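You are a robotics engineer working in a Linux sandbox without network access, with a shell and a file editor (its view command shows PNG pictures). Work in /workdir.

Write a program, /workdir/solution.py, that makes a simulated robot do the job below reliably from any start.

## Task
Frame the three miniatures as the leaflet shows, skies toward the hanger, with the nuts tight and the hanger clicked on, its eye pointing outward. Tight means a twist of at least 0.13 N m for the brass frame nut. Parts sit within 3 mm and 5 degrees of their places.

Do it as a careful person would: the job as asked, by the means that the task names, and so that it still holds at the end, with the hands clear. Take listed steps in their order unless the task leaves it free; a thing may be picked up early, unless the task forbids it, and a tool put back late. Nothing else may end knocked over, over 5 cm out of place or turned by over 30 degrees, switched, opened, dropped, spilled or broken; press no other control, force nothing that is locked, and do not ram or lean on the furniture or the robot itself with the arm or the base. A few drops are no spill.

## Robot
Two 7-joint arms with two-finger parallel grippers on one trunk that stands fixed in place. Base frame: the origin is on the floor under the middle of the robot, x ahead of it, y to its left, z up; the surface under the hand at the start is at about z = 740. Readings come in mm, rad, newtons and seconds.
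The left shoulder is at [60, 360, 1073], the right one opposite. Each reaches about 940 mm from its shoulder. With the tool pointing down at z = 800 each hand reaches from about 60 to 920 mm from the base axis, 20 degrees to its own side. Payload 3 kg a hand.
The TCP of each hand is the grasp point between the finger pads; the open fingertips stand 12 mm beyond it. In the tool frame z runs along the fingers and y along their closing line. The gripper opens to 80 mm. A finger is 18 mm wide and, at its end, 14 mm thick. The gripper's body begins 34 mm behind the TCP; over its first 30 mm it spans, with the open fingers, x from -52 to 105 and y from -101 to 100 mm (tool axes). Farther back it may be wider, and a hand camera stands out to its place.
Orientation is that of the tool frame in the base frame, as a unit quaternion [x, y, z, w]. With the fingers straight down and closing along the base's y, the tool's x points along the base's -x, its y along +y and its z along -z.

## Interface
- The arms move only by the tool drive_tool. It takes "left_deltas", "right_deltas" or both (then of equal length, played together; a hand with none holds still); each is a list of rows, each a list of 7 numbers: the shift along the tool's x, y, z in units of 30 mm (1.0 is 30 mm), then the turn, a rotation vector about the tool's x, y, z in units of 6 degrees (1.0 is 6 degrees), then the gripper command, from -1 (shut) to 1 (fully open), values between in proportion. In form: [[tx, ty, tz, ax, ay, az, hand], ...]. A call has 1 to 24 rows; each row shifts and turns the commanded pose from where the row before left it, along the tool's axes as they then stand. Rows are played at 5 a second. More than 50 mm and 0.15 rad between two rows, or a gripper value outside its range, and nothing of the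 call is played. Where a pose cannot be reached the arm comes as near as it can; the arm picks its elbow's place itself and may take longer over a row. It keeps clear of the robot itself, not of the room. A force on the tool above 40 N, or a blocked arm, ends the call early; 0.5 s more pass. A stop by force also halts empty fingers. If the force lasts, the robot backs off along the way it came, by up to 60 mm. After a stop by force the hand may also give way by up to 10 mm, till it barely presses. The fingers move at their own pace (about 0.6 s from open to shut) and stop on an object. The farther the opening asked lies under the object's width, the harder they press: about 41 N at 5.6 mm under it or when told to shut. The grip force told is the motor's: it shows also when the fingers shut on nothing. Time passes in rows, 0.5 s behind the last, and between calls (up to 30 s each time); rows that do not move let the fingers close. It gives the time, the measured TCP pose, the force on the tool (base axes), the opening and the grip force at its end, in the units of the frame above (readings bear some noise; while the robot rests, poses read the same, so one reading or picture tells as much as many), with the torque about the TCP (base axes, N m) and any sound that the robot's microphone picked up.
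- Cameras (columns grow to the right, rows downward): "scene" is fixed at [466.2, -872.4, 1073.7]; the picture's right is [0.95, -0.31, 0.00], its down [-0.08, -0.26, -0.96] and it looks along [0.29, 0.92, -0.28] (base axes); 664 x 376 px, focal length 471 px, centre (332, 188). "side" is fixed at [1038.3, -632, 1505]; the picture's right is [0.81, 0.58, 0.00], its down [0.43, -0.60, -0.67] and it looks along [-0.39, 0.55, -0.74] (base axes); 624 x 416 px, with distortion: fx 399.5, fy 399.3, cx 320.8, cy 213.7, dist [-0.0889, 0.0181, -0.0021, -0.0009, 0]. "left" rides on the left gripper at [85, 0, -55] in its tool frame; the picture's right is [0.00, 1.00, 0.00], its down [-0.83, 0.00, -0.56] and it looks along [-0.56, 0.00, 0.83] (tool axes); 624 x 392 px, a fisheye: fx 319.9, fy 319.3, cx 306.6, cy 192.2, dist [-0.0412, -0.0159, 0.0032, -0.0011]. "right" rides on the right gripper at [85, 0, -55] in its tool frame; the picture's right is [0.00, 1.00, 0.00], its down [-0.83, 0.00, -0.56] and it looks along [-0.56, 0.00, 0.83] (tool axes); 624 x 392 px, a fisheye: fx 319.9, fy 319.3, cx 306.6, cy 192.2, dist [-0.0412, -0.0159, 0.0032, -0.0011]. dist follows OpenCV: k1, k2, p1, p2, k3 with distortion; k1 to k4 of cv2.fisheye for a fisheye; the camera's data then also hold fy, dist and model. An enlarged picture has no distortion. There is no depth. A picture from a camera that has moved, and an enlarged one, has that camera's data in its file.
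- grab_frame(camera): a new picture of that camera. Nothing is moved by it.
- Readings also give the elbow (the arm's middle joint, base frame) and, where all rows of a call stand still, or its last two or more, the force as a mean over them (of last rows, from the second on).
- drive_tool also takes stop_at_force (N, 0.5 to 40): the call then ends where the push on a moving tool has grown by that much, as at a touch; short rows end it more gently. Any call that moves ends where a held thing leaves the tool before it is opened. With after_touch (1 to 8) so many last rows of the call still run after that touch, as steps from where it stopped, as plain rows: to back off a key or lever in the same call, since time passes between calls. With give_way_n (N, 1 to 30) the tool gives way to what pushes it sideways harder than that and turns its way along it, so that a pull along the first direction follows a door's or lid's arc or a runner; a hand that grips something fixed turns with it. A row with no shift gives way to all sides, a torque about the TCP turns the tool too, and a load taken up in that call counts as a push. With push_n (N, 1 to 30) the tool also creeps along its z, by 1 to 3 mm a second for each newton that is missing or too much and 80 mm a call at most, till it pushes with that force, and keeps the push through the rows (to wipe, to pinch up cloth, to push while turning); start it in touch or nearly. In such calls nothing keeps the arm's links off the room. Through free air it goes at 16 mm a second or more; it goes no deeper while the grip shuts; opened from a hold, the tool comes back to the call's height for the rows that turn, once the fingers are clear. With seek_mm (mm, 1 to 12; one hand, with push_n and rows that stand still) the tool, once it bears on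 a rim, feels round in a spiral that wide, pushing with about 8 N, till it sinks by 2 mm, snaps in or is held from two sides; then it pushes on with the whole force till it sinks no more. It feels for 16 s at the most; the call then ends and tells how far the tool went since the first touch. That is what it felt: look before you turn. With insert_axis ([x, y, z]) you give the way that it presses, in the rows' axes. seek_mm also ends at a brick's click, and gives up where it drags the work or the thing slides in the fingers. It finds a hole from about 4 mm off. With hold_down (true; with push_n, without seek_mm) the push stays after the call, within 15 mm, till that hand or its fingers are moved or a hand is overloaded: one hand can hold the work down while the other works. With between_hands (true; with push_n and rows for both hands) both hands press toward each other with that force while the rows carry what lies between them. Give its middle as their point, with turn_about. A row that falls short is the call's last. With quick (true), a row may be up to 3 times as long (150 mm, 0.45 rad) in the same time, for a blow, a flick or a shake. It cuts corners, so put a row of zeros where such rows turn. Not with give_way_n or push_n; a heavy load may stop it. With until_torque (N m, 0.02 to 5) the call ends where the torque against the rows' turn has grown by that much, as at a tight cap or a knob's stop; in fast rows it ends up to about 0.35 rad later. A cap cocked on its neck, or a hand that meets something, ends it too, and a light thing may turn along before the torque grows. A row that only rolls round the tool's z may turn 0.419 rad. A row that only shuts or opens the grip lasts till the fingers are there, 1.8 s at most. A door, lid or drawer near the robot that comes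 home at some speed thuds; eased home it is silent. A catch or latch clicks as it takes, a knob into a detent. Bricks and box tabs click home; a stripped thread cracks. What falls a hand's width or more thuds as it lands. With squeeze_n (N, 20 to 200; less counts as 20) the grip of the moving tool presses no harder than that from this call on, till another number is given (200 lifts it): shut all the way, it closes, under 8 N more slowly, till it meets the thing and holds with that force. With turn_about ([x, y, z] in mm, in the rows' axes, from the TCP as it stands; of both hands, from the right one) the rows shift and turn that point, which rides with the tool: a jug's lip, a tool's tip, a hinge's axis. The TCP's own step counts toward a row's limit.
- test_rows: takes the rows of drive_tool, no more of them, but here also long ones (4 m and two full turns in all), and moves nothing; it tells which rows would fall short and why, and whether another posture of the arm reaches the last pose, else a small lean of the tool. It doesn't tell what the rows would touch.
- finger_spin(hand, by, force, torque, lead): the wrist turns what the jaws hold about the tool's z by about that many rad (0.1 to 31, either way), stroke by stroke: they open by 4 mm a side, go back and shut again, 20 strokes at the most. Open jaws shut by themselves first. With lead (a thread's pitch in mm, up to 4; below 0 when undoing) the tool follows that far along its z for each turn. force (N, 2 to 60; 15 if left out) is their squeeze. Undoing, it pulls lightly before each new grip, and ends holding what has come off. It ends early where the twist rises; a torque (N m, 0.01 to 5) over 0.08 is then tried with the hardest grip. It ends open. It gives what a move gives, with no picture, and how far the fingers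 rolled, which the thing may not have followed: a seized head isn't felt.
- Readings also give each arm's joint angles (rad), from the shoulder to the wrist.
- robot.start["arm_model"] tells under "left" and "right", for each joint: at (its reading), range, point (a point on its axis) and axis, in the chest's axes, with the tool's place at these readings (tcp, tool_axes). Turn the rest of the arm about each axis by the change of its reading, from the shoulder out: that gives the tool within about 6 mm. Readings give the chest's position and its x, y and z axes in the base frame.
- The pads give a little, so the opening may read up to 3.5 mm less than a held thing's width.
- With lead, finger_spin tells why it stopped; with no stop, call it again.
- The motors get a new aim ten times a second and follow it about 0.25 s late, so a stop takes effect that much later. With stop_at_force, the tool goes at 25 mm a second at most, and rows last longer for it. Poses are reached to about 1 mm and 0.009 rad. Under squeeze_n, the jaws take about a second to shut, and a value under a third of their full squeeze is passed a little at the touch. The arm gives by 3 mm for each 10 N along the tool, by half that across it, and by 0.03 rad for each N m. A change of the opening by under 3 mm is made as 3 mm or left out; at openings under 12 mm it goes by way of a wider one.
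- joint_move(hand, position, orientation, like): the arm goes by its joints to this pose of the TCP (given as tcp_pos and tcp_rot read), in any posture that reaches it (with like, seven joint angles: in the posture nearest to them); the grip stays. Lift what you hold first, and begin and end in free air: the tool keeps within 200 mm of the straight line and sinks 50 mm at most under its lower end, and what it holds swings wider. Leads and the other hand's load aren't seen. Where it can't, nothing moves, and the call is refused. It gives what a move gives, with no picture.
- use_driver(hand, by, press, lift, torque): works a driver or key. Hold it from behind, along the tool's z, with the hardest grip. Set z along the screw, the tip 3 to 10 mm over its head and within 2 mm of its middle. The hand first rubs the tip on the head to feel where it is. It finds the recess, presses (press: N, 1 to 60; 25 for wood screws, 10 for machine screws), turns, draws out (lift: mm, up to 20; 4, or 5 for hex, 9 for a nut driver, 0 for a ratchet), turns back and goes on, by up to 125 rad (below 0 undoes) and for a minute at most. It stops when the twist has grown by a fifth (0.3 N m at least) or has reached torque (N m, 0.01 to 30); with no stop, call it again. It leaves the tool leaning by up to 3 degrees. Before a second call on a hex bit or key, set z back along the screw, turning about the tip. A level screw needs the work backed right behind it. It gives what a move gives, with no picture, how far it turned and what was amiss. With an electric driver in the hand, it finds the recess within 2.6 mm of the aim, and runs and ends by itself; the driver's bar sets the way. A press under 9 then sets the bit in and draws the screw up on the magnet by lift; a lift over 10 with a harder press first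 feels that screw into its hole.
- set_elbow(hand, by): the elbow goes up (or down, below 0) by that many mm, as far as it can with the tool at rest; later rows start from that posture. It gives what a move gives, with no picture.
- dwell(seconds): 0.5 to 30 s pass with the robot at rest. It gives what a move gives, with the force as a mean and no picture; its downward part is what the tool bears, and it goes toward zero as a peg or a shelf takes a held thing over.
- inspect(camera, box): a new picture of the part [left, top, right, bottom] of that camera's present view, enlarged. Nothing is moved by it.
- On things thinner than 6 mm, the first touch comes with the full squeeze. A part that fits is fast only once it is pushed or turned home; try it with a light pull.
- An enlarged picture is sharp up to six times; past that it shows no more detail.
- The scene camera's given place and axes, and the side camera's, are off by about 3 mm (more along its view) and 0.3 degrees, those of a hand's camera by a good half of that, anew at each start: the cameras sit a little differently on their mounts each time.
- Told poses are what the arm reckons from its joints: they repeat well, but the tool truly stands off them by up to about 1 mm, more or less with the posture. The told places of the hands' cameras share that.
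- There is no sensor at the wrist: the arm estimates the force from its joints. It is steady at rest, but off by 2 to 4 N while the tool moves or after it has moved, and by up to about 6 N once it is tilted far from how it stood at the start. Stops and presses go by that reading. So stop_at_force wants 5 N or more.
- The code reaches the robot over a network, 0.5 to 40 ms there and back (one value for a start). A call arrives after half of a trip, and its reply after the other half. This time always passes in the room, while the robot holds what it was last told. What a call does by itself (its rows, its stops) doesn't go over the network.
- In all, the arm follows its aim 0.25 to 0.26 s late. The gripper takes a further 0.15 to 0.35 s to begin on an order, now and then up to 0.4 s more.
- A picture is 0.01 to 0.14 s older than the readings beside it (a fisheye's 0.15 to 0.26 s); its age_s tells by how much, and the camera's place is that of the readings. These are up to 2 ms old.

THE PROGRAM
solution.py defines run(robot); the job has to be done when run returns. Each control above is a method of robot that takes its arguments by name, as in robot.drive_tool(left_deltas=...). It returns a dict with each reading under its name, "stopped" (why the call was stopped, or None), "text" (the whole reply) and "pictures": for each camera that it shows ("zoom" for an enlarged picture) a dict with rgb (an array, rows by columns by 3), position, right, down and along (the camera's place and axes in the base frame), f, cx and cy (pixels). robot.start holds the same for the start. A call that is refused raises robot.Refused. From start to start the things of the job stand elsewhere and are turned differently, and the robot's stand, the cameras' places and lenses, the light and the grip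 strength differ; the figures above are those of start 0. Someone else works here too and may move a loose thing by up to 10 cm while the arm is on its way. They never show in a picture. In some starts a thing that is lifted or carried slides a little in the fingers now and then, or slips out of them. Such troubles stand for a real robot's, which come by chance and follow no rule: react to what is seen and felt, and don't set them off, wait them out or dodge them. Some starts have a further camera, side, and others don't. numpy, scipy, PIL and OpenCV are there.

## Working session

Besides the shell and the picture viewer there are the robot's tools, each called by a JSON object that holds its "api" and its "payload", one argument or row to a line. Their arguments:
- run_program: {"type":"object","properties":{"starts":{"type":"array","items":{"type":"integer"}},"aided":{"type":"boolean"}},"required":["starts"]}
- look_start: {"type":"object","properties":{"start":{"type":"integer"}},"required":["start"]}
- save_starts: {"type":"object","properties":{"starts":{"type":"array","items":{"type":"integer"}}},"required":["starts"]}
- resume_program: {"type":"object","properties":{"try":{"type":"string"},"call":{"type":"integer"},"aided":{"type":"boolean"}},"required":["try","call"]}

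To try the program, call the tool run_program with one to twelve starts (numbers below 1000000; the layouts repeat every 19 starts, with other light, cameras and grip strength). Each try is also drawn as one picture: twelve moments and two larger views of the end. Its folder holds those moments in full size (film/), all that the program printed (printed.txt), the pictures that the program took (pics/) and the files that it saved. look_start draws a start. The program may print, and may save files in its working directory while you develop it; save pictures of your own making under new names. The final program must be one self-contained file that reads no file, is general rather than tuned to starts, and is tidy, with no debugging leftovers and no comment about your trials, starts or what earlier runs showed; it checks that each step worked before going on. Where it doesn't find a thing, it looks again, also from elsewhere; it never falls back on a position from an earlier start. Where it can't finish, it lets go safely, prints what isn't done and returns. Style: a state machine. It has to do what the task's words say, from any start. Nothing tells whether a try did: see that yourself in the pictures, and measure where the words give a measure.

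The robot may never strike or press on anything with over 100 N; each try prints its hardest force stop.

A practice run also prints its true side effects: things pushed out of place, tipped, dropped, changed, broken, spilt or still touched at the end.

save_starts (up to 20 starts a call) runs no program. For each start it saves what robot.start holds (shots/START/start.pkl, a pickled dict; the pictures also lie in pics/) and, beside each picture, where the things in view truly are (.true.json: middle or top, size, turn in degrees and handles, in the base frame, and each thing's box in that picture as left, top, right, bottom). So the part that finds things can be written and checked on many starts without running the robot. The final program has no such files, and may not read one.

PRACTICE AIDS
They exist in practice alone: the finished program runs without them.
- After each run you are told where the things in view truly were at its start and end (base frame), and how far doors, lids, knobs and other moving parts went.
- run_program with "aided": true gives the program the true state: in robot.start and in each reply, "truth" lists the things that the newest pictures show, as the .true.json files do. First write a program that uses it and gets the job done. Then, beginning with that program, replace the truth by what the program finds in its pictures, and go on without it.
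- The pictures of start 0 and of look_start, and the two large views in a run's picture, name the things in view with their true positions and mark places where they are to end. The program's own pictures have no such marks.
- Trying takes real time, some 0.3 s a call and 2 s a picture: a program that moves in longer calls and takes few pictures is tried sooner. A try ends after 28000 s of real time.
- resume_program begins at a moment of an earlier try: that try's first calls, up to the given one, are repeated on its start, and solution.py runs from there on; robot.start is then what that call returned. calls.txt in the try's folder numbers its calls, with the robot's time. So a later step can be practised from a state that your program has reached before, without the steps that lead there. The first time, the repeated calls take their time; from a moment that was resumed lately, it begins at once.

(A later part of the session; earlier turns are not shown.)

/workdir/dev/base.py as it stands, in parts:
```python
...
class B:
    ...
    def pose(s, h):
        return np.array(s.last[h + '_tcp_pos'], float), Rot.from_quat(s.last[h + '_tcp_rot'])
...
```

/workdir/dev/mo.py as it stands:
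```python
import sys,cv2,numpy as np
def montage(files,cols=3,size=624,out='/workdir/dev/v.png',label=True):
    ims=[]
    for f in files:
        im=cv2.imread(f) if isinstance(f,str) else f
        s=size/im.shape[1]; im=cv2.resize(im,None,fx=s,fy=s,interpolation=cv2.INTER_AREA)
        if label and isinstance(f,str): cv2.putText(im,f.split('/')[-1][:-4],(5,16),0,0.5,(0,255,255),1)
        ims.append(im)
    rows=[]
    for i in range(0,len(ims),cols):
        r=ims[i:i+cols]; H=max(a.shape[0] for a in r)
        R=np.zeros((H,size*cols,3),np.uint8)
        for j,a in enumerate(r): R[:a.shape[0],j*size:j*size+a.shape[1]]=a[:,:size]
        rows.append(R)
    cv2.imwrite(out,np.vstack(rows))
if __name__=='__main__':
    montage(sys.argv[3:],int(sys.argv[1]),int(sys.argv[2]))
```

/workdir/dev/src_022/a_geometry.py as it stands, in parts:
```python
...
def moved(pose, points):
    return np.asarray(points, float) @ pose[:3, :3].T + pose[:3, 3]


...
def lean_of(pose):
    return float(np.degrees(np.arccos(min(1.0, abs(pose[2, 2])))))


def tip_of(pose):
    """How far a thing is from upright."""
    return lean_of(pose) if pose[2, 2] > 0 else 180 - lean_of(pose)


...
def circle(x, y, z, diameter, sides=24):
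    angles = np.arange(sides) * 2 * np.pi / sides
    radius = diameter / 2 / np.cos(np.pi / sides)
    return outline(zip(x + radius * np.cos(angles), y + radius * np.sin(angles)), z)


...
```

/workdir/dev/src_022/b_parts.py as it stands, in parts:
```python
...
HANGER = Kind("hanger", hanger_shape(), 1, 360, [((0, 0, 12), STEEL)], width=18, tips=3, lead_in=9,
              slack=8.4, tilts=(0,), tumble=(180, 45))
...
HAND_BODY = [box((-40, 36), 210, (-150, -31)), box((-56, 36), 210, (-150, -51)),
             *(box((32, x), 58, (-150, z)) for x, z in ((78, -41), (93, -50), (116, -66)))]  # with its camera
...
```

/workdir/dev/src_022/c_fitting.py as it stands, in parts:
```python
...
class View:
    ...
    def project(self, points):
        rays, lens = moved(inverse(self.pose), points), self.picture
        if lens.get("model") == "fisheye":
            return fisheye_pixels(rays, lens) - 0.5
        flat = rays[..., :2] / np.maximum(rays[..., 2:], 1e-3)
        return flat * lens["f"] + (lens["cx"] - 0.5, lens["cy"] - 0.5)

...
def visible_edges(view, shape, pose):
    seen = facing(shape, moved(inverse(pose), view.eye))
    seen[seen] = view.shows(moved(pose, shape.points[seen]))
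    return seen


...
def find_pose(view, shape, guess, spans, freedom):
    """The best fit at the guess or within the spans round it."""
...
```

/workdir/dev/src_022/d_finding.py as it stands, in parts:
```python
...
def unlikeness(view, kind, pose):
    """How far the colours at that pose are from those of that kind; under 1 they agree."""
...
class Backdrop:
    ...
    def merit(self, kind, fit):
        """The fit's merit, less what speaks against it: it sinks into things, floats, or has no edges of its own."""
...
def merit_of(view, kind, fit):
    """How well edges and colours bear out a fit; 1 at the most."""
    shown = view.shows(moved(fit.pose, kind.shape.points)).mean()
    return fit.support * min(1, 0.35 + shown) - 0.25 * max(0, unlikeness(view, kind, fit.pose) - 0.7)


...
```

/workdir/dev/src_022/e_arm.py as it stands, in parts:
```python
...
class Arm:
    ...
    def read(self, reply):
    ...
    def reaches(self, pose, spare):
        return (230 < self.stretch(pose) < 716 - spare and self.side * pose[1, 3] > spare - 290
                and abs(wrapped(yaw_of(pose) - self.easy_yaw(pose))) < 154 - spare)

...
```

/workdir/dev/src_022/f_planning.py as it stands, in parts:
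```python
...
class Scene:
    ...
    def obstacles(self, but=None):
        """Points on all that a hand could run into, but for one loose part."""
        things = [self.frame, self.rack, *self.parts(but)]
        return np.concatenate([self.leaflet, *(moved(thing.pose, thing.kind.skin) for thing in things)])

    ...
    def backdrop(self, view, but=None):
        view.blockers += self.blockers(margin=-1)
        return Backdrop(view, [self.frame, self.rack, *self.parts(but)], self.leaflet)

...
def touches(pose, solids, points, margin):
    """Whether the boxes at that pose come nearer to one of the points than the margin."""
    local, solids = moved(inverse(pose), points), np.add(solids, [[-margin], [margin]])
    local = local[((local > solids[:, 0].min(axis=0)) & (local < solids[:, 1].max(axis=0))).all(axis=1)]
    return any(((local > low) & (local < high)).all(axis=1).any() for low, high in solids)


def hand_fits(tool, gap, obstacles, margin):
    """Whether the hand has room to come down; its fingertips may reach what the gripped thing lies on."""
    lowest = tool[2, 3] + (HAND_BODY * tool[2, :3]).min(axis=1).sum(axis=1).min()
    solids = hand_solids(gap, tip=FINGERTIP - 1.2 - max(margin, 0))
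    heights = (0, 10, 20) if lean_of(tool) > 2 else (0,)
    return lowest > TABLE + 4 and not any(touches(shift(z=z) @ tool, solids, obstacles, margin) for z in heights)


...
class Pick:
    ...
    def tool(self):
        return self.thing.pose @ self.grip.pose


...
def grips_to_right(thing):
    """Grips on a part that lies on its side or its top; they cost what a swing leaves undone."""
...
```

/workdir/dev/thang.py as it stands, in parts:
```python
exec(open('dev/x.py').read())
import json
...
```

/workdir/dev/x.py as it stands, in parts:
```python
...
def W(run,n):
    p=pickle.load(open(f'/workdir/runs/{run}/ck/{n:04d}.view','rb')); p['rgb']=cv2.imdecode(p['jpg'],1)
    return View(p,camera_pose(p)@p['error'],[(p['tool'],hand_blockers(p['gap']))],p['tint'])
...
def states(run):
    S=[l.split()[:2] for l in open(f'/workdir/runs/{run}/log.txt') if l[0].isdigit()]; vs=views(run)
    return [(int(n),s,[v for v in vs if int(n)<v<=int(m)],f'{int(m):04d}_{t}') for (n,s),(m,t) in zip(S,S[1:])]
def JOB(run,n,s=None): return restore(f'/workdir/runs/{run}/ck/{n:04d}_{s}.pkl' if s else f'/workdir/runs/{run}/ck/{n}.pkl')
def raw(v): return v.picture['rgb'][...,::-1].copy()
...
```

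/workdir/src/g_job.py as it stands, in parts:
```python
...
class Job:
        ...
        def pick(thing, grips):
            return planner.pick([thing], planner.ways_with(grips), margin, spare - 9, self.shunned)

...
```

```bash
cd /workdir; for f in runs/023_*/log.txt; do echo $f; grep -E "held|insert|check h|press|SETB|INJ|Error" $f | grep -v '^[0-9]' | cut -c1-150; done
```

```text
runs/023_start1/log.txt
   held 0.83 [-1.01  0.24  0.01] [-0.01 -0.07  0.01]
   held 0.92 [ 0.18 -0.28  0.25] [0.22 0.48 0.02]
   INJECT turn 6.7
   insert hanger [0.33 0.23 1.81] -0.08 0.28 stopped in row 1
   check hanger 0.89 [-0.89 -0.69  1.46] [0.07 0.27 6.67] 0.11
   check hanger 0.86 [-0.72 -0.45  1.34] [ 0.05  0.32 -0.93] 0.1
   press [0.56 0.4  1.15] [-2.3 -3.  26.7] heard: snap
   check hanger 0.88 [-0.74 -0.34  0.42] [ 0.06  0.25 -1.  ] 0.1
   INJECT after
   check hanger 0.86 [-0.75 -0.32  0.21] [ 0.09  0.22 -0.95] 0.11
runs/023_start10/log.txt
   held 0.8 [ 1.33  0.18 -0.36] [-0.06  0.05 -0.03]
   held 0.89 [ 0.45  0.03 -0.39] [-0.01 -0.15 -0.06]
   INJECT turn -19.6
   insert hanger [0.31 0.2  8.26] -0.09 0.39 stopped in row 7
   check hanger 0.92 [-0.07 -0.03  1.21] [ -0.07  -0.05 -10.22] 0.19
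   check hanger 0.9 [ 0.19 -0.08  1.56] [-0.14 -0.14 -0.15] 0.04
   press [-0.16 -0.18  1.37] [-2.3 -2.4 21.5] heard: snap
   check hanger 0.92 [0.13 0.04 0.38] [-0.1  -0.14 -0.24] 0.06
   INJECT after
   check hanger 0.9 [ 0.17  0.34 -0.04] [-0.06 -0.12 -5.66] 0.1
   check hanger 0.91 [0.14 0.46 0.04] [-0.14 -0.17 -5.71] 0.07
   check hanger 0.94 [0.11 0.38 0.06] [-0.19 -0.15 -5.64] 0.08
   check hanger 0.93 [0.08 0.32 0.29] [-0.15 -0.19 -5.65] 0.07
   check hanger 0.94 [0.09 0.49 0.04] [-0.17 -0.14 -5.66] 0.08
runs/023_start13/log.txt
   SETBACK the hanger slipped out of the fingers
   SETBACK the hanger is not where it was seen
   SETBACK the fingers landed on something beside the hanger
   SETBACK the hanger is not where it was seen
   SETBACK the hanger is not where it was seen
   SETBACK the hanger is not where it was seen
   SETBACK the work makes no headway
   SETBACK the hanger is not where it was seen
   SETBACK the hanger is not where it was seen
   SETBACK the hanger is not where it was seen
   SETBACK no hand can get at the hanger
   SETBACK the hanger is not where it was seen
   SETBACK the hanger is not where it was seen
   SETBACK the hanger is not where it was seen
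runs/023_start16/log.txt
   held 0.71 [ 0.7   0.23 -0.27] [-0.03 -0.18 -0.02]
   held 0.79 [-0.24  0.21  0.38] [0.07 0.3  0.09]
   INJECT turn 14.38
   insert hanger [ 0.63 -0.19  0.97] 0.1 0.23 stopped in row 1
   check hanger 0.9 [0.16 0.02 0.98] [-0.15  0.07 14.56] 0.32
   check hanger 0.92 [ 0.19 -0.08  1.26] [-0.11  0.01  0.39] 0.31
   press [-0.01  0.42  1.06] [-3.4  1.4 25.3] heard: snap
   check hanger 0.92 [0.35 0.13 0.17] [-0.11  0.09  0.44] 0.34
   INJECT after
   check hanger 0.9 [0.37 0.16 0.21] [-0.17  0.09  0.44] 0.32
runs/023_start18/log.txt
   SETBACK the hanger slipped out of the fingers
   held 0.61 [-0.55 -0.04  0.24] [ 0.06 -0.02 -0.03]
   held 0.75 [ 0.77  0.12 -0.83] [-0.01  0.12  0.03]
   INJECT turn -7.27
   insert hanger [0.39 0.21 0.86] 0.24 0.73 stopped in row 1
   check hanger 0.88 [0.48 0.13 0.66] [-0.12  0.26 -6.95] 0.28
   check hanger 0.9 [ 0.21 -0.31  1.15] [-0.1   0.26 -3.16] 0.28
   check hanger 0.91 [ 0.31 -0.39  1.59] [-0.1   0.23  0.16] 0.29
   press [0.42 0.09 1.69] [-5.   3.  28.5] heard: snap
   check hanger 0.9 [ 0.19  0.14 -0.12] [-0.04  0.28  0.43] 0.28
   INJECT after
   check hanger 0.92 [ 0.3  -0.16 -0.16] [-0.14  0.22 -5.66] 0.3
   check hanger 0.89 [ 0.25 -0.18 -0.02] [-0.14  0.24 -5.67] 0.28
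   check hanger 0.91 [ 0.19 -0.11 -0.01] [-0.1   0.2  -5.64] 0.3
   check hanger 0.9 [ 0.15 -0.06 -0.18] [-0.14  0.25 -5.66] 0.31
runs/023_start3/log.txt
   held 0.59 [0.23 0.36 0.08] [-0.11 -0.25 -0.04]
   held 0.75 [ 0.57 -0.1  -0.41] [-0.26 -0.08 -0.27]
   INJECT turn 21.33
   insert hanger [ 0.17 -0.48  8.09] -0.14 0.49 stopped in row 9
   check hanger 0.88 [0.1  0.49 1.11] [-0.1   0.03 16.55] 0.26
   check hanger 0.87 [0.47 0.23 0.8 ] [-0.26  0.12  0.75] 0.35
   press [ 0.21 -0.34  1.15] [-5.   1.4 24.4] heard: snap
   check hanger 0.91 [ 0.28  0.15 -0.19] [-0.18  0.13  0.68] 0.33
   INJECT after
   check hanger 0.89 [ 0.24  0.15 -0.2 ] [-0.18  0.17  0.66] 0.33
runs/023_start5/log.txt
   held 0.7 [ 0.51  0.02 -0.6 ] [ 0.02 -0.3   0.03]
   held 0.82 [-0.34  0.16  0.2 ] [0.   0.31 0.11]
   INJECT turn -8.11
   insert hanger [ 0.71 -0.12  1.07] -0.03 0.22 stopped in row 1
   check hanger 0.89 [ 0.72 -0.13  0.97] [-0.18  0.1  -7.72] 0.37
   check hanger 0.92 [ 0.65 -0.03  1.15] [-0.18  0.16 -0.35] 0.36
   press [0.58 0.49 1.51] [-2.6  2.1 23.2] heard: snap
   check hanger 0.92 [ 0.33  0.16 -0.04] [-0.15  0.17 -0.29] 0.36
   INJECT after
   check hanger 0.89 [0.29 0.15 0.05] [-0.19  0.14 -0.28] 0.36
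runs/023_start9/log.txt
   held 0.6 [-0.04 -0.16  0.09] [ 0.05  0.11 -0.04]
   held 0.81 [ 0.93  0.21 -0.4 ] [ 0.04 -0.3   0.05]
   INJECT turn -11.13
   insert hanger [ 0.42 -0.29  1.28] -0.02 0.37 stopped in row 1
   check hanger 0.9 [ 0.18 -0.19  1.26] [ -0.08  -0.04 -11.22] 0.33
   check hanger 0.92 [0.49 0.08 1.21] [-0.15 -0.02  0.46] 0.31
   press [-0.48  0.14  1.17] [-2.   1.9 22.6] heard: snap
   check hanger 0.9 [0.25 0.14 0.01] [-0.17  0.02  0.51] 0.3
   INJECT after
   check hanger 0.91 [ 0.34  0.09 -0.13] [-0.16  0.03  0.52] 0.3
```

```bash
cd /workdir; for s in 10 18 5; do echo == $s; grep -n "heard" runs/023_start$s/log_calls.txt | cut -c1-200; done; awk '/ press /{p=1} p' runs/023_start10/log.txt | grep '^[0-9]' | head -12; grep -E "^(6[0-9]|7[0-9]|8[0-9]|9[0-5]) " runs/023_start10/log_calls.txt | cut -c1-130; head -120 runs/023_start13/log.txt | cut -c1-150
```

```text
== 10
54:71 drive_tool right [687.7, 54.9, 777.4] [-2.3, -2.4, 21.5] [0.17, -0.06, 0.18] 0.0 q [12, 65, 33] heard: snap
61:80 drive_tool right [688.2, 55.3, 768.7] [-2.8, -0.7, 2.1] [0.01, -0.12, 0.01] 17.0 q [13, 66, 31] heard: pop
62:81 drive_tool right [688.2, 55.3, 768.7] [-2.7, -0.9, 2.2] [0.02, -0.11, 0.01] 22.8 q [13, 66, 31] heard: snap
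== 18
126:154 drive_tool left [764.4, 53.4, 778.3] [-5.0, 3.0, 28.5] [0.06, 0.12, -0.07] 0.0 q [19, 63, 8] heard: snap
133:163 drive_tool left [765.0, 53.3, 769.5] [-0.4, -1.1, 1.4] [0.0, 0.01, -0.1] 16.8 q [19, 65, 8] heard: pop
134:164 drive_tool left [765.0, 53.3, 769.5] [-0.4, -1.0, 1.5] [-0.01, 0.01, -0.09] 22.8 q [19, 65, 8] heard: snap
== 5
68:87 drive_tool left [757.0, 98.8, 777.9] [-2.6, 2.1, 23.2] [-0.05, 0.13, 0.22] 0.0 q [21, 58, -1] heard: snap
58 press [19] t=114 real=180
72 check [19] t=130 real=189
75 straighten [19] t=132 real=193
80 release [19] t=141 real=197
82 check [19] t=144 real=198
85 straighten [19] t=146 real=202
90 release [19] t=155 real=207
92 check [19] t=158 real=209
95 straighten [19] t=160 real=213
101 release [19] t=170 real=217
103 check [19] t=173 real=218
106 straighten [19] t=176 real=222
60 drive_tool right [687.9, 55.1, 784.1] [-2.3, -1.4, -0.1] [0.21, -0.16, 0.01] 0.0 q [12, 65, 33] 
61 drive_tool right [687.9, 55.2, 779.1] [-2.4, -2.1, 0.8] [0.21, -0.07, 0.16] 0.0 q [12, 65, 33] stopped in row 5 (right hand): t
62 drive_tool right [688.0, 55.3, 779.0] [-2.4, -2.2, 2.8] [0.22, -0.09, 0.15] 0.0 q [12, 65, 33] 
63 drive_tool right [688.0, 55.2, 779.0] [-2.0, -1.7, 6.1] [0.23, -0.09, 0.16] 0.0 q [12, 65, 33] 
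64 drive_tool right [688.0, 55.2, 778.9] [-2.6, -1.9, 7.6] [0.21, -0.08, 0.16] 0.0 q [12, 65, 33] 
65 drive_tool right [688.0, 55.4, 778.8] [-2.8, -3.7, 10.9] [0.18, -0.09, 0.16] 0.0 q [12, 65, 33] 
66 drive_tool right [688.0, 55.3, 778.8] [-2.7, -2.0, 12.1] [0.22, -0.06, 0.16] 0.0 q [12, 65, 33] 
67 drive_tool right [688.1, 55.4, 778.7] [-4.4, -3.1, 15.8] [0.21, -0.06, 0.16] 0.0 q [12, 65, 33] 
68 drive_tool right [688.1, 55.3, 778.7] [-3.1, -1.9, 16.7] [0.21, -0.08, 0.16] 0.0 q [12, 65, 33] 
69 drive_tool right [688.1, 55.4, 778.6] [-3.1, -3.6, 19.9] [0.19, -0.07, 0.16] 0.0 q [12, 65, 33] 
70 drive_tool right [688.0, 55.0, 778.5] [-2.8, -1.8, 21.2] [0.24, -0.06, 0.16] 0.0 q [12, 65, 33] 
71 drive_tool right [687.7, 54.9, 777.4] [-2.3, -2.4, 21.5] [0.17, -0.06, 0.18] 0.0 q [12, 65, 33] heard: snap
72 drive_tool right [684.8, 53.0, 794.3] [-1.2, -1.6, -1.7] [0.04, 0.0, -0.19] 0.0 q [11, 63, 33] 
73 drive_tool right [684.8, 53.2, 836.5] [-1.9, -1.7, 0.0] [0.21, -0.03, -0.04] 79.6 q [10, 59, 35] 
76 drive_tool right [684.9, 53.1, 836.4] [-1.8, -1.5, 0.0] [0.2, -0.02, -0.04] 25.8 q [10, 59, 35] 
77 drive_tool right [688.1, 55.5, 782.2] [-1.5, 0.1, 2.4] [0.06, -0.15, 0.01] 25.8 q [12, 65, 32] 
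78 drive_tool right [688.1, 55.4, 768.7] [-2.9, 0.9, 1.1] [-0.09, -0.21, -0.02] 25.8 q [13, 66, 32] 
79 drive_tool right [688.0, 55.7, 768.8] [-2.9, 1.7, 1.5] [-0.03, -0.18, -0.01] 17.0 q [13, 66, 32] 
80 drive_tool right [688.2, 55.3, 768.7] [-2.8, -0.7, 2.1] [0.01, -0.12, 0.01] 17.0 q [13, 66, 31] heard: pop
81 drive_tool right [688.2, 55.3, 768.7] [-2.7, -0.9, 2.2] [0.02, -0.11, 0.01] 22.8 q [13, 66, 31] heard: snap
82 drive_tool right [687.8, 55.8, 798.6] [-2.7, -0.1, -0.9] [-0.06, -0.19, -0.17] 22.8 q [13, 63, 32] 
83 drive_tool right [687.7, 55.3, 836.4] [-1.1, -2.1, 0.5] [0.15, -0.02, 0.04] 79.9 q [12, 59, 33] 
86 drive_tool right [687.7, 55.3, 836.3] [-1.2, -2.1, 0.6] [0.15, -0.03, 0.04] 26.2 q [12, 59, 33] 
87 drive_tool right [687.9, 55.0, 782.6] [-2.3, 0.3, 2.2] [-0.22, 0.0, 0.02] 26.2 q [13, 64, 31] 
88 drive_tool right [688.3, 54.9, 768.5] [-1.6, -1.4, 2.4] [0.05, 0.0, 0.08] 26.2 q [14, 66, 31] 
89 drive_tool right [688.3, 54.9, 768.4] [-1.8, -1.4, 2.5] [0.04, -0.04, 0.07] 17.0 q [14, 66, 31] 
90 drive_tool right [688.2, 54.8, 768.2] [-2.1, -1.8, 3.7] [0.06, -0.02, -0.04] 16.7 q [13, 66, 31] 
91 drive_tool right [688.2, 54.8, 768.2] [-1.0, -2.9, 2.7] [0.01, -0.08, 0.01] 23.1 q [13, 66, 31] 
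92 drive_tool right [687.7, 55.2, 798.4] [-1.3, -0.1, -0.3] [-0.12, -0.04, -0.11] 22.8 q [12, 63, 32] 
93 drive_tool right [687.6, 55.2, 836.6] [-3.3, 0.3, -0.7] [-0.09, -0.2, 0.04] 79.9 q [11, 59, 34] 
0 prepare [0] t=0 real=0
   calibrate left 0.96 [0.23 1.02 1.83] [-0.09 -0.05 -0.03]
   calibrate right 0.96 [-0.15  0.26  1.6 ] [ 0.15  0.04 -0.09]
4 survey [0] t=6 real=10
   survey 0.91 ('fram', 624, 200, 743, 0, 0.91) ('nut', 611, 4, 741, 0, 1.15) ('nut', 488, -117, 741, 0, 1.14) ('nut', 564, -309, 741, 0, 1.13) ('nut'
   rack 0.7 [563.5  509.71 740.  ] 0.13 [-0.81 -0.79] 0.06
22 plan [0] t=34 real=96
   pick right hanger [821.12 -73.51 758.5 ] 6.8 16.0 687.53 0.8 None
22 look [19] t=34 real=96
   examine hanger 0.9 [ 1.92  0.45 -0.87] [825.45 -72.54 740.92] 0.06
25 grasp [19] t=64 real=120
   settle 0 [ 0.05 -0.16 -0.03] 0.15
   grasp 30 [-0.15  0.04 -0.63] 
30 take_up [19] t=72 real=126
31 carry [19] t=74 real=128
31 set_down [19] t=74 real=128
   SETBACK the hanger slipped out of the fingers
32 recover [19] t=76 real=131
34 seek [19] t=79 real=133
   frame 1.0 [1.75 1.38] 742.38 [ 0.42 -0.09] -0.04
   examine hanger 0.67 [ 0.68 -0.27 12.6 ] [698.98 -46.51 749.21] 91.93
   examine hanger 0.85 [ 1.54 16.61  0.39] [698.73 -46.21 748.66] 90.04
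38 plan [19] t=82 real=211
   pick left hanger [704.26 -37.54 759.45] -67.13 16.0 639.64 0.8 None
38 look [19] t=82 real=213
   examine hanger 0.46 [-0.7  -0.69  0.4 ] [697.72 -46.21 748.98] 90.3
   SETBACK the hanger is not where it was seen
41 recover [19] t=132 real=249
42 seek [19] t=151 real=254
   frame 0.99 [-1.14 -0.93] 742.34 [-0.07 -0.43] 0.02
   examine hanger 0.36 [ 0.37 -0.32  4.11] [700.98 -34.51 753.86] 75.77
   examine hanger 0.34 [-3.09  0.78  0.43] [699.8  -35.47 753.79] 84.71
   examine hanger 0.4 [10.6   1.34 -4.68] [701.1  -36.04 750.93] 77.22
47 seek [19] t=153 real=337
   frame 0.97 [-0.11  0.28] 742.49 [ 0.42 -0.14] 0.01
   examine hanger 0.72 [-1.28  7.11  0.45] [698.05 -46.18 748.35] 89.62
   examine hanger 0.78 [-4.53 -3.99  0.12] [698.49 -46.17 747.86] 89.98
   examine hanger 0.67 [-19.49   2.19  -2.71] [697.85 -48.65 750.76] 89.18
52 plan [19] t=221 real=417
   pick right hanger [704.25 -35.68 755.32] 112.89 32.0 662.66 0.8 None
52 look [19] t=221 real=417
   unwind [ -9.51 -21.2  -15.99 151.72  -7.62  48.82 -19.48]
   examine hanger 0.68 [ 0.56 -0.73  1.11] [698.54 -44.94 748.62] 91.29
56 grasp [19] t=290 real=445
   settle 0 [-0.2  -0.2  -0.71] 0.09
   grasp 40.3 [0.3  0.1  2.69] stopped in row 2 (ri
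   SETBACK the fingers landed on something beside the hanger
60 recover [19] t=310 real=454
61 seek [19] t=312 real=456
   frame 1.0 [1.12 0.54] 742.33 [ 0.4  -0.05] -0.05
   examine hanger 0.78 [-0.6   5.3   0.07] [698.91 -46.18 748.83] 89.48
   examine hanger 0.81 [1.91 3.62 2.8 ] [698.66 -46.49 749.64] 90.86
65 plan [19] t=317 real=513
   pick right hanger [704.97 -37.35 773.67] 104.51 0.0 640.06 0.8 [-12.5   21.65]
65 look [19] t=317 real=513
   examine hanger 0.73 [0.24 0.1  1.29] [698.4  -45.2  749.54] 90.83
67 shove [19] t=360 real=539
72 seek [19] t=385 real=553
   frame 0.95 [-0.56  0.65] 743.51 [0.53 0.22] 0.17
   examine hanger 0.6 [-0.95 -1.65 -7.68] [686.92 -23.53 747.64] 57.37
   examine hanger 0.69 [ 0.32  2.2  15.13] [686.8  -30.18 759.26] 177.83
   examine hanger 0.49 [ 0.91 -5.55 -0.42] [730.95  30.92 745.49] 52.99
77 plan [19] t=388 real=632
   pick right hanger [696.07 -28.4  762.14] 107.16 16.0 631.82 0.8 None
77 look [19] t=388 real=634
   examine hanger 0.54 [ 0.12 -2.67  5.12] [686.16 -27.79 754.05] 179.39
   SETBACK the hanger is not where it was seen
79 recover [19] t=448 real=660
80 seek [19] t=466 real=670
   frame 0.99 [-0.06 -1.94] 742.68 [ 0.08 -0.15] -0.06
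   examine hanger 0.8 [-0.43  0.45 15.1 ] [685.34 -28.67 755.11] 179.35
83 plan [19] t=471 real=703
   pick left hanger [694.49 -26.23 758.22] -79.93 16.0 633.33 0.8 None
83 look [19] t=471 real=704
   unwind [ 12.78 -25.9  -38.5  151.2  -20.28  51.11 -10.03]
   examine hanger 0.59 [ 0.07 -0.45  1.67] [685.35 -28.23 753.43] 179.18
   SETBACK the hanger is not where it was seen
87 recover [19] t=506 real=730
88 seek [19] t=524 real=738
   frame 0.99 [-1.17  0.19] 742.8 [ 0.04 -0.09] -0.01
   examine hanger 0.78 [-0.26  0.36 13.16] [684.59 -28.23 755.11] 179.2
   examine hanger 0.78 [ 0.04 -0.18 -0.4 ] [684.65 -28.38 754.74] 179.26
   examine hanger 0.76 [ 1.64 -0.69  2.47] [684.66 -28.29 754.94] 179.15
93 plan [19] t=527 real=842
   pick right hanger [693.94 -26.75 767.39] 10.33 0.0 636.08 0.8 [ 0. 25.]
93 look [19] t=527 real=842
   examine hanger 0.78 [ 1.3   0.73 -0.18] [686.06 -28.86 754.94] 179.28
96 shove [19] t=606 real=873
101 seek [19] t=636 real=885
   frame 0.99 [1.81 1.04] 744.3 [ 0.6  -0.06] -0.17
   examine hanger 0.82 [0.77 2.16 2.32] [685.77  -4.5  754.87] 179.33
104 plan [19] t=640 real=924
   pick left hanger [694.74  -1.56 757.97] -77.32 16.0 620.76 0.8 None
104 look [19] t=640 real=924
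   examine hanger 0.62 [-0.67 -0.13  1.14] [685.08  -4.51 753.73] 179.37
109 grasp [19] t=683 real=955
   settle 0 [ 0.1  -0.05 -0.15] 0.25
   grasp 40.3 [-0.1   0.05 -0.45] 
114 take_up [19] t=709 real=964
115 carry [19] t=711 real=965
115 set_down [19] t=711 real=965
   set_down [483.6  -90.09 755.28] 48.0 0.42
121 plan [19] t=722 real=972
   pick left hanger [482.35 -83.07 774.33] -78.82 0.0 532.23 -2.5 [-21.65  12.5 ]
121 look [19] t=722 real=1026
   examine hanger 0.39 [  8.07 -11.61   5.34] [480.21 -79.01 761.84] 89.89
   SETBACK the hanger is not where it was seen
123 recover [19] t=755 real=1053
124 seek [19] t=772 real=1058
   frame 1.0 [0.24 0.69] 740.76 [ 0.11 -0.33] -0.12
   examine hanger 0.76 [ 0.61 18.91  0.6 ] [474.34 -95.68 747.16] 90.08
   examine hanger 0.71 [ 6.77 -2.22 -0.1 ] [468.16 -84.52 758.33] 90.68
   examine hanger 0.71 [-7.97  2.1  -0.  ] [474.39 -95.69 747.21] 90.21
129 plan [19] t=776 real=1130
   pick right hanger [481.72 -86.6  756.69] 101.51 32.0 482.24 0.8 None
129 look [19] t=776 real=1130
   unwind [ -9.63 -21.2  -15.93 151.72  -7.68  48.99 -19.48]
   examine hanger 0.76 [ 1.46 -1.67  0.77] [475.11 -94.73 749.17] 91.08
134 plan [19] t=844 real=1154
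   pick right hanger [482.83 -85.59 756.67] 101.47 32.0 483.77 0.8 None
```

```bash
cd /workdir; tail -n +121 runs/023_start13/log.txt | grep -v "frame \|settle\|recover\|take_up\|carry" | cut -c1-120 | head -130; cat > /tmp/t.py <<'EOF'
exec(open('dev/x.py').read())
r='023_start13'
ims=[]
for n,s,vs,nx in states(r):
    if s=='look' and vs:
        im=cv2.resize(raw(W(r,vs[-1])),(320,320)); cv2.putText(im,str(n),(5,22),0,.7,(0,255,255),2); ims.append(im)
print(len(ims)); montage(ims[1:26],5,320)
EOF
OMP_NUM_THREADS=1 python3 -W ignore /tmp/t.py
```

```text
134 look [19] t=844 real=1155
   examine hanger 0.7 [0.06 0.6  0.4 ] [475.13 -94.32 748.57] 91.06
136 plan [19] t=860 real=1174
   SETBACK the work makes no headway
138 survey [19] t=877 real=1179
   survey 0.92 ('fram', 625, 200, 743, 0, 0.92) ('hang', 475, -94, 749, 118, 9.0)
157 plan [19] t=907 real=1205
   pick right hanger [483.11 -86.58 769.96] 118.2 0.0 426.9 -2.5 [ 21.65 -12.5 ]
157 look [19] t=907 real=1215
   examine hanger 0.76 [-0.26 -1.24 -0.35] [475.01 -94.68 749.82] 90.9
159 shove [19] t=927 real=1237
165 seek [19] t=955 real=1246
   examine hanger 0.73 [ 0.5   0.17 -0.56] [ 496.83 -107.95  748.6 ] 90.27
   examine hanger 0.74 [ 0.15  0.27 -0.66] [ 496.51 -108.07  749.12] 90.83
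   examine hanger 0.73 [-0.14  0.01 -0.59] [ 496.56 -107.95  749.  ] 90.51
170 plan [19] t=960 real=1312
   pick left hanger [ 504.91 -100.8   773.13] -89.89 0.0 560.44 0.8 [ 21.65 -12.5 ]
170 look [19] t=960 real=1312
   examine hanger 0.58 [-0.76 -0.18  0.31] [ 495.7  -107.87  749.22] 90.05
   SETBACK the hanger is not where it was seen
174 seek [19] t=1037 real=1342
   examine hanger 0.6 [-2.31 -2.09 -0.97] [ 496.3  -107.4   749.67] 90.33
   examine hanger 0.45 [ 5.66 -1.17 13.62] [ 495.98 -105.86  747.87] 79.25
   examine hanger 0.61 [1.13 7.49 2.21] [ 496.4  -107.42  749.77] 91.09
180 seek [19] t=1045 real=1407
   examine hanger 0.58 [-0.49  0.02  0.92] [493.33 -95.8  750.13] 91.75
   examine hanger 0.54 [-1.37 -6.86  3.7 ] [493.83 -96.06 749.4 ] 90.98
   examine hanger 0.45 [ 1.57 -2.43 -1.08] [496.28 -97.95 744.61] 54.22
185 seek [19] t=1099 real=1481
   examine hanger 0.76 [-0.27  9.61 -0.03] [ 496.93 -107.55  747.71] 88.74
   examine hanger 0.75 [ -3.25 -12.13  -0.7 ] [ 496.72 -107.91  748.34] 90.57
   examine hanger 0.77 [0.9  0.18 0.43] [ 496.34 -107.95  749.26] 90.4
190 plan [19] t=1155 real=1563
   pick right hanger [ 504.73 -100.65  772.86] 93.36 0.0 437.06 -2.5 [ 21.65 -12.5 ]
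190 look [19] t=1155 real=1570
   examine hanger 0.62 [ 0.09 -0.78  0.18] [ 496.34 -107.76  750.04] 90.95
   SETBACK the hanger is not where it was seen
193 seek [19] t=1239 real=1596
   examine hanger 0.44 [-2.48 -0.65 -1.1 ] [ 496.08 -106.02  748.42] 79.77
   examine hanger 0.6 [-0.04 -2.82 14.88] [ 496.36 -107.46  749.94] 91.12
   examine hanger 0.64 [17.39  3.38 15.98] [ 496.34 -107.46  749.95] 90.98
198 seek [19] t=1241 real=1658
   examine hanger 0.54 [ 2.58 -3.51  2.55] [492.71 -95.59 751.28] 91.87
   examine hanger 0.39 [-0.25 -0.17  0.09] [486.67 -91.44 762.85] 50.66
   examine hanger 0.43 [-18.31   2.71  -0.49] [494.77 -97.14 746.89] 50.25
203 seek [19] t=1295 real=1727
   examine hanger 0.74 [ 0.08  0.08 -0.49] [ 496.58 -108.14  748.79] 90.38
   examine hanger 0.74 [-2.85  3.28 12.93] [ 496.18 -108.1   749.2 ] 90.46
   examine hanger 0.73 [-3.23 12.88 -0.11] [ 496.62 -107.86  748.65] 89.05
208 plan [19] t=1348 real=1810
   pick right hanger [ 504.97 -100.84  772.34] 3.35 0.0 437.28 -2.5 [ 21.65 -12.5 ]
208 look [19] t=1348 real=1826
   examine hanger 0.68 [ 1.36  3.72 -0.63] [ 498.29 -108.55  745.19] 91.11
210 plan [19] t=1427 real=1850
   pick right hanger [506.52 -99.89 751.27] 98.07 32.0 498.2 0.8 None
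210 look [19] t=1427 real=1850
   examine hanger 0.78 [-2.34 -3.83  1.54] [ 496.06 -107.24  749.17] 91.14
212 plan [19] t=1447 real=1869
   pick left hanger [504.45 -99.92 772.52] -7.83 0.0 559.6 -2.5 [ 21.65 -12.5 ]
212 look [19] t=1447 real=1885
   unwind [ 15.18 -26.41 -40.62 150.8  -21.6   52.02  -8.48]
   examine hanger 0.58 [-1.86 -2.61 -2.1 ] [ 494.35 -109.57  751.69] 101.52
   SETBACK the hanger is not where it was seen
219 seek [19] t=1504 real=1915
   examine hanger 0.36 [-0.16 -0.23  1.33] [494.72 -97.34 752.57] 20.92
   examine hanger 0.38 [18.6  11.44  8.49] [ 503.46 -100.17  751.47] 84.28
   examine hanger 0.4 [-1.04  0.2   3.84] [494.96 -96.23 754.65] 17.09
224 seek [19] t=1508 real=1984
   examine hanger 0.67 [ 0.3   0.54 -0.18] [ 494.35 -108.76  751.25] 93.67
   examine hanger 0.64 [ 3.28 -1.38  0.39] [ 494.71 -108.8   750.65] 93.81
   examine hanger 0.64 [-11.21  -2.47  12.06] [ 494.69 -108.81  750.64] 94.86
229 seek [19] t=1565 real=2063
   examine hanger 0.39 [-0.07  0.56  2.01] [ 500.2  -101.04  753.1 ] 112.97
   examine hanger 0.47 [-3.42 11.6   8.65] [488.22 -89.87 761.15] 42.91
   examine hanger 0.43 [-3.01 -6.3  31.14] [484.23 -85.84 770.07] 45.42
234 seek [19] t=1627 real=2138
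   examine hanger 0.29 [-6.01 -0.25  0.13] [ 645.52 -149.4   763.52] 48.93
237 seek [19] t=1686 real=2183
239 seek [19] t=1723 real=2206
   examine hanger 0.48 [-0.35 -1.52 -2.19] [301.17  89.18 767.42] 85.7
242 seek [19] t=1738 real=2253
   examine hanger 0.39 [-1.66  8.08 -0.05] [292.37 -25.95 757.89] 121.54
   examine hanger 0.41 [-3.11 -2.61  0.23] [299.63 -24.36 769.62] 121.16
   examine hanger 0.44 [-2.69  0.52 -1.32] [304.53 -46.28 749.82] 104.02
247 seek [19] t=1775 real=2365
250 seek [19] t=1867 real=2397
   examine hanger 0.68 [ 9.37 15.71  9.88] [ 495.93 -108.78  750.45] 90.91
   examine hanger 0.66 [-3.98 14.58 -1.94] [ 495.98 -108.76  750.37] 90.99
   examine hanger 0.66 [-6.62  4.33 27.65] [ 496.03 -108.48  749.96] 90.98
255 survey [19] t=1891 real=2491
   survey 0.94 ('fram', 624, 199, 743, 0, 0.94) ('hang', 701, 175, 742, 57, 0.38)
273 plan [19] t=1988 real=2523
   SETBACK no hand can get at the hanger
274 seek [19] t=2000 real=2527
   examine hanger 0.47 [ -4.42 -14.94  15.38] [703.28  68.47 760.82] 92.29
   examine hanger 0.52 [-1.99  3.96  0.62] [702.13  86.65 778.19] 93.64
   examine hanger 0.41 [ -0.55  -7.41 -14.92] [724.21 206.55 765.15] 106.98
280 seek [19] t=2005 real=2595
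   examine hanger 0.66 [-1.68  9.05  0.08] [ 494.09 -108.9   750.81] 92.79
   examine hanger 0.67 [-19.14   6.56  11.26] [ 494.47 -108.82  750.42] 93.5
   examine hanger 0.63 [ -4.75 -19.83  11.27] [493.18 -95.85 749.24] 90.19
285 seek [19] t=2062 real=2699
   examine hanger 0.57 [ 2.45 -7.65  5.11] [492.93 -95.09 749.48] 90.96
   examine hanger 0.48 [ -5.99  -2.25 -10.  ] [492.9  -92.36 748.37] 69.03
   examine hanger 0.5 [-5.43  3.07  1.22] [491.62 -93.64 752.38] 92.54
290 seek [19] t=2143 real=2811
   examine hanger 0.25 [-0.23 -0.11 -0.06] [ 644.24 -155.23  756.82] 48.89
293 seek [19] t=2230 real=2859
   examine hanger 0.5 [-0.15  0.29  0.52] [638.8   38.92 777.16] 128.42
   examine hanger 0.47 [-0.71 -0.2  -0.1 ] [540.79  30.35 750.04] 82.16
297 seek [19] t=2265 real=2925
   examine hanger 0.53 [-0.07  0.07  0.43] [285.59 108.79 758.29] 83.06
300 seek [19] t=2314 real=2970
   examine hanger 0.47 [ -2.29 -16.16   5.05] [308.95 -15.07 773.98] 100.58
   examine hanger 0.5 [-17.08  19.16  14.07] [ 340.93 -120.61  758.22] 73.0
304 seek [19] t=2346 real=3038
307 seek [19] t=2394 real=3060
   examine hanger 0.68 [-17.02  -9.49  15.06] [ 496.4  -108.25  749.62] 91.0
   examine hanger 0.65 [ 2.86 16.07 16.29] [ 496.35 -108.41  749.98] 91.05
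   examine hanger 0.67 [ 7.9  -0.76 -7.57] [ 496.36 -108.44  750.05] 91.05
312 survey [19] t=2407 real=3138
   survey 0.92 ('fram', 624, 199, 743, 0, 0.92) ('hang', 661, 479, 742, -86, 0.44)
330 plan [19] t=2487 real=3173
   pick left hanger [666.14 478.   759.5 ] -10.76 30.0 644.14 0.8 None
330 look [19] t=2487 real=3173
   examine hanger 0.67 [ 1.08 32.05 23.27] [693.08 480.26 764.78] 116.46
333 plan [19] t=2501 real=3194
   pick left hanger [683.36 474.54 775.36] -23.48 33.0 489.75 0.8 None
333 look [19] t=2501 real=3195
   examine hanger 0.48 [-6.82 -8.59  3.55] [694.77 479.14 753.42] 133.84
20
```

View /workdir/dev/v.png

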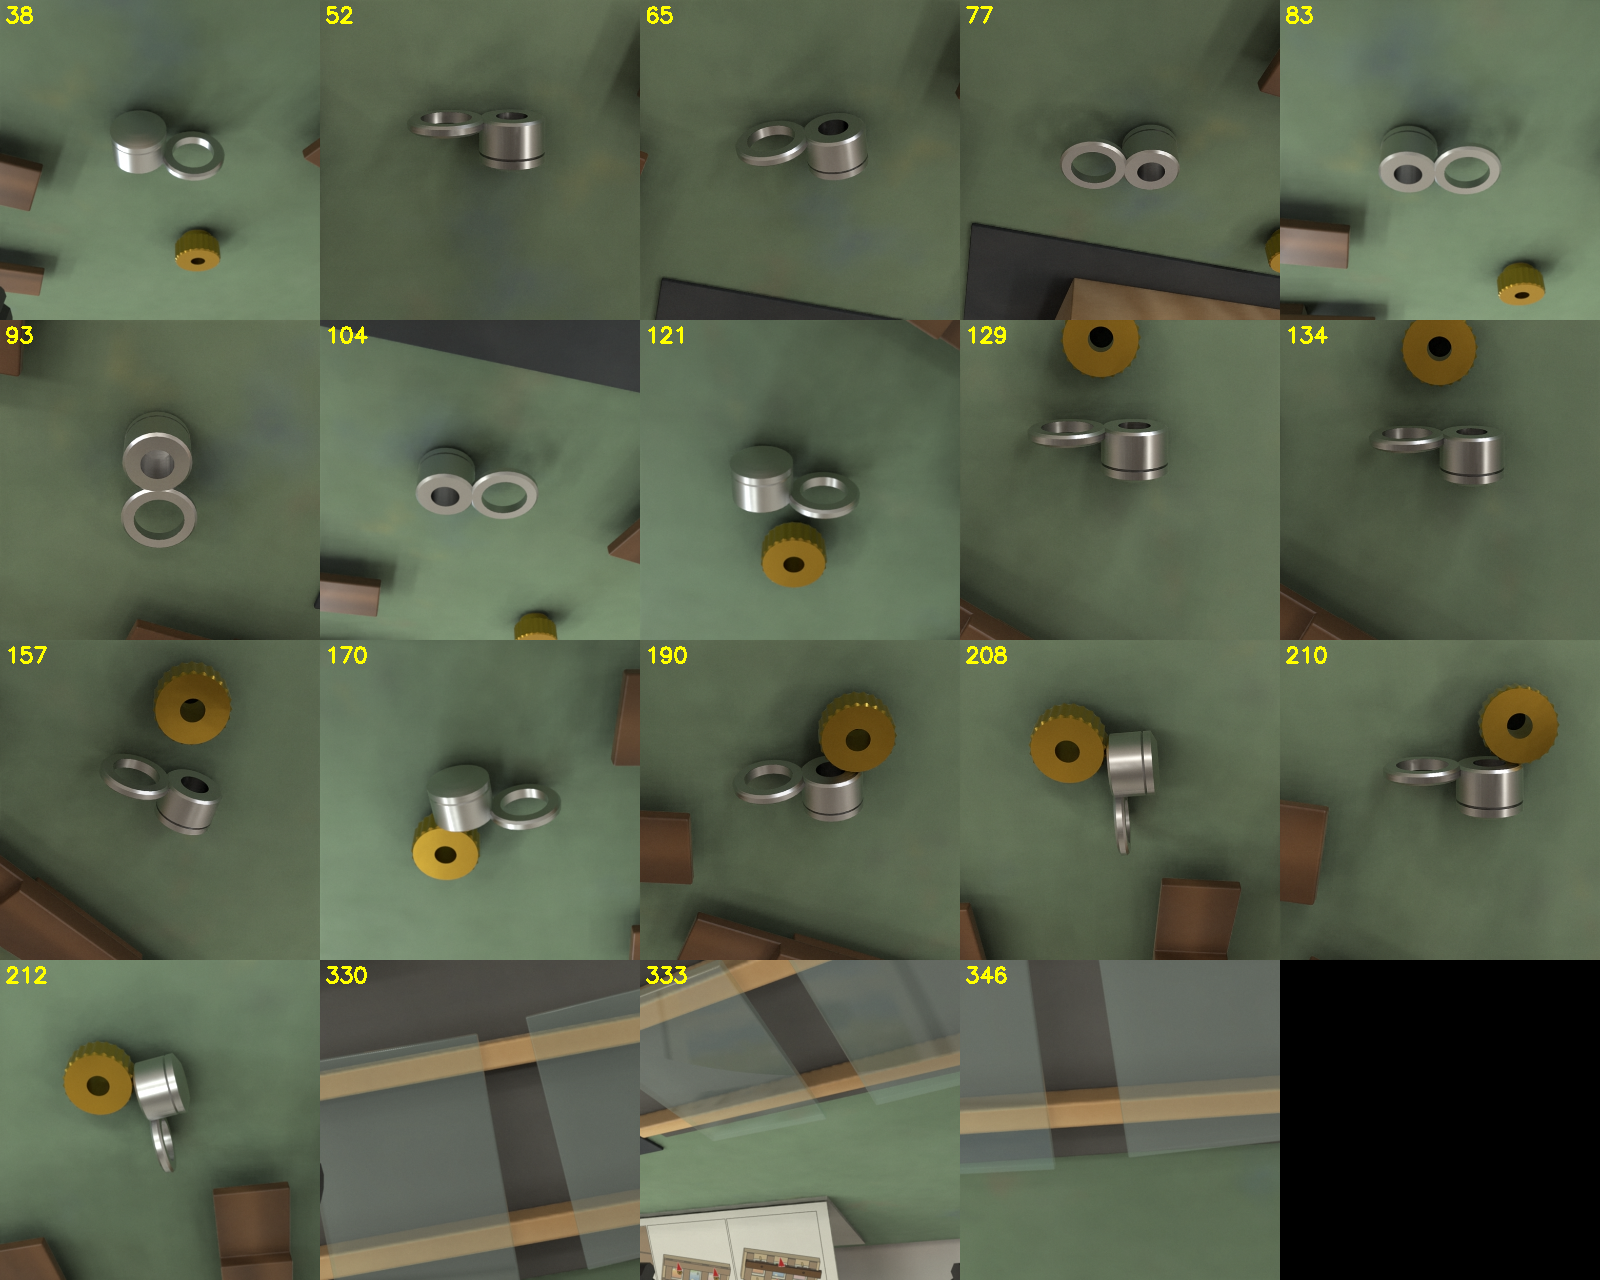

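```bash
cd /workdir; cat > dev/hside.py <<'EOF'
exec(open('dev/x.py').read())
r='023_start13'
OBS=[]
for n,s,vs,nx in states(r):
    if s=='look' and vs and 30<n<215:
        v=W(r,vs[-1]); j=JOB(r,nx); t=j.pick.thing
        P=t.pose
        if n==121: P=JOB(r,134,'plan').pick.thing.pose
        OBS.append((n,v,P,j))
EOF
cat > /tmp/t.py <<'EOF'
exec(open('dev/hside.py').read())
ims=[]
for n,v,P,j in OBS:
    f=find_pose(v,HANGER.shape,P,(3,3,3,0,0,0),(3,3,2,3,3,8))
    print(n,round(f.support,2),round(unlikeness(v,HANGER,f.pose),2),round(merit_of(v,HANGER,f),2),round(j.scene.backdrop(v,but=j.pick.thing).merit(HANGER,f),2),f.pose[:3,3],round(tip_of(f.pose)),moved(f.pose,HANGER.skin)[:,2].min().round(1))
    if n in (38,52,65,77,93,208):
        c=v.project(moved(f.pose,[(9,0,5)]))[0].astype(int); k=3; h=130
        im=cv2.resize(raw(v)[c[1]-h:c[1]+h,c[0]-h:c[0]+h],None,fx=k,fy=k,interpolation=cv2.INTER_CUBIC)
        for p in v.project(moved(f.pose,HANGER.shape.points[visible_edges(v,HANGER.shape,f.pose)])): cv2.circle(im,np.int32((p-c+h+.5)*k),2,(0,0,255),-1)
        for p in f.marks: cv2.circle(im,np.int32((p[:2]-c+h+.5)*k),2,(0,255,0),-1)
        ims.append(im)
montage(ims,3,660)
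for n in (56,109):
    j=JOB(r,n,'grasp'); ob=j.scene.obstacles(but=j.pick.thing); tool=j.pick.tool
    print(n,tool[:3,3],tool[2,:3],[(t.kind.name,hand_fits(tool,44,moved(t.pose,t.kind.skin),.7)) for t in [j.scene.frame]+j.scene.loose if not hand_fits(tool,44,moved(t.pose,t.kind.skin),.7)],hand_fits(tool,44,j.scene.leaflet,.7))
for n in (121,157,190,208,212):
    j=JOB(r,n,'plan'); t=[t for t in j.scene.loose if t.kind is HANGER][0]; G=grips_to_right(t)
    print(n,len(j.shunned),j.picks,round(tip_of(t.pose)),[(round(g.cost),round(lean_of(t.pose@g.pose)),[a.reaches(t.pose@g.pose,9) for a in j.arms],hand_fits(t.pose@g.pose,40,j.scene.obstacles(but=t),.8),touches(t.pose@g.pose,HAND_BODY,j.scene.clutter,3)) for g in G])
EOF
OMP_NUM_THREADS=1 python3 -W ignore /tmp/t.py
```

```text
38 0.53 1.41 0.35 0.35 [697.74 -46.29 748.86] 90 739.8
52 0.69 0.33 0.69 0.69 [698.57 -44.97 748.77] 91 738.1
65 0.74 0.33 0.74 0.74 [698.41 -45.23 749.59] 91 740.4
77 0.71 1.45 0.52 0.52 [686.24 -27.96 754.25] 179 742.1
83 0.72 1.25 0.59 0.59 [685.34 -28.18 753.49] 179 741.4
93 0.78 0.37 0.78 0.78 [686.05 -28.86 754.97] 179 742.9
104 0.77 1.28 0.63 0.63 [685.08  -4.49 753.75] 179 741.6
121 0.88 1.68 0.64 0.64 [474.41 -95.72 748.61] 90 739.6
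129 0.7 0.27 0.7 0.7 [475.11 -94.71 749.12] 91 739.9
134 0.67 0.25 0.67 0.67 [475.18 -94.36 748.91] 91 738.4
157 0.75 0.36 0.75 0.75 [475.03 -94.7  749.87] 91 740.7
170 0.85 1.8 0.58 0.58 [ 495.7  -107.87  749.22] 90 740.2
190 0.62 0.33 0.62 0.62 [ 496.34 -107.74  750.01] 91 740.8
208 0.72 1.36 0.55 0.55 [ 496.62 -108.52  748.95] 90 739.9
210 0.77 0.28 0.77 0.77 [ 496.08 -107.27  749.29] 91 740.1
212 0.78 1.77 0.51 0.51 [ 495.12 -108.15  749.39] 90 740.4
56 [704.8  -34.1  755.11] [ 0.55  0.08 -0.83] [('bar', False)] True
109 [694.1   -1.75 756.85] [-0.3   0.   -0.95] [('frame', False)] True
121 6 8 115 [(115, 33, [np.False_, np.True_], True, False), (98, 16, [np.False_, np.True_], True, False), (82, 0, [np.False_, np.True_], True, False), (66, 16, [np.False_, np.True_], True, False), (50, 32, [np.False_, np.True_], True, False), (34, 48, [np.False_, np.True_], False, False), (34, 33, [np.True_, np.False_], False, False), (51, 16, [np.True_, np.False_], True, False), (67, 0, [np.True_, np.False_], True, False), (83, 16, [np.True_, np.False_], True, False), (99, 32, [np.True_, np.False_], True, False), (115, 48, [np.True_, np.False_], True, False)]
157 7 12 91 [(91, 33, [np.False_, np.True_], True, False), (74, 16, [np.False_, np.True_], True, False), (58, 0, [np.False_, np.True_], True, False), (42, 16, [np.False_, np.True_], True, False), (26, 32, [np.False_, np.True_], True, False), (10, 48, [np.False_, np.True_], True, False), (10, 33, [np.True_, np.False_], True, False), (27, 16, [np.True_, np.False_], True, False), (43, 0, [np.True_, np.False_], True, False), (59, 16, [np.True_, np.False_], True, False), (75, 32, [np.True_, np.False_], True, False), (91, 48, [np.True_, np.False_], True, False)]
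190 9 14 90 [(90, 33, [np.False_, np.True_], True, False), (73, 16, [np.False_, np.True_], True, False), (57, 0, [np.False_, np.True_], True, False), (41, 16, [np.False_, np.True_], True, False), (25, 32, [np.False_, np.True_], True, False), (9, 48, [np.False_, np.True_], True, False), (9, 33, [np.True_, np.False_], True, False), (26, 16, [np.True_, np.False_], True, False), (42, 0, [np.True_, np.False_], True, False), (58, 16, [np.True_, np.False_], True, False), (74, 32, [np.True_, np.False_], True, False), (90, 48, [np.False_, np.False_], True, False)]
208 10 15 90 [(90, 33, [np.False_, np.True_], True, False), (73, 16, [np.False_, np.True_], True, False), (57, 0, [np.False_, np.True_], True, False), (41, 16, [np.False_, np.True_], True, False), (25, 32, [np.False_, np.True_], True, False), (9, 48, [np.False_, np.True_], True, False), (9, 33, [np.True_, np.False_], True, False), (26, 16, [np.True_, np.False_], True, False), (42, 0, [np.True_, np.False_], True, False), (58, 16, [np.True_, np.False_], True, False), (74, 32, [np.True_, np.False_], True, False), (90, 48, [np.False_, np.False_], True, False)]
212 10 17 91 [(91, 33, [np.False_, np.True_], True, False), (74, 16, [np.False_, np.True_], True, False), (58, 0, [np.False_, np.True_], True, False), (42, 16, [np.False_, np.True_], True, False), (26, 32, [np.False_, np.True_], True, False), (10, 48, [np.False_, np.True_], True, False), (10, 33, [np.True_, np.False_], True, False), (27, 16, [np.True_, np.False_], True, False), (43, 0, [np.True_, np.False_], True, False), (59, 16, [np.True_, np.False_], True, False), (75, 32, [np.True_, np.False_], True, False), (91, 48, [np.False_, np.False_], True, False)]
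```

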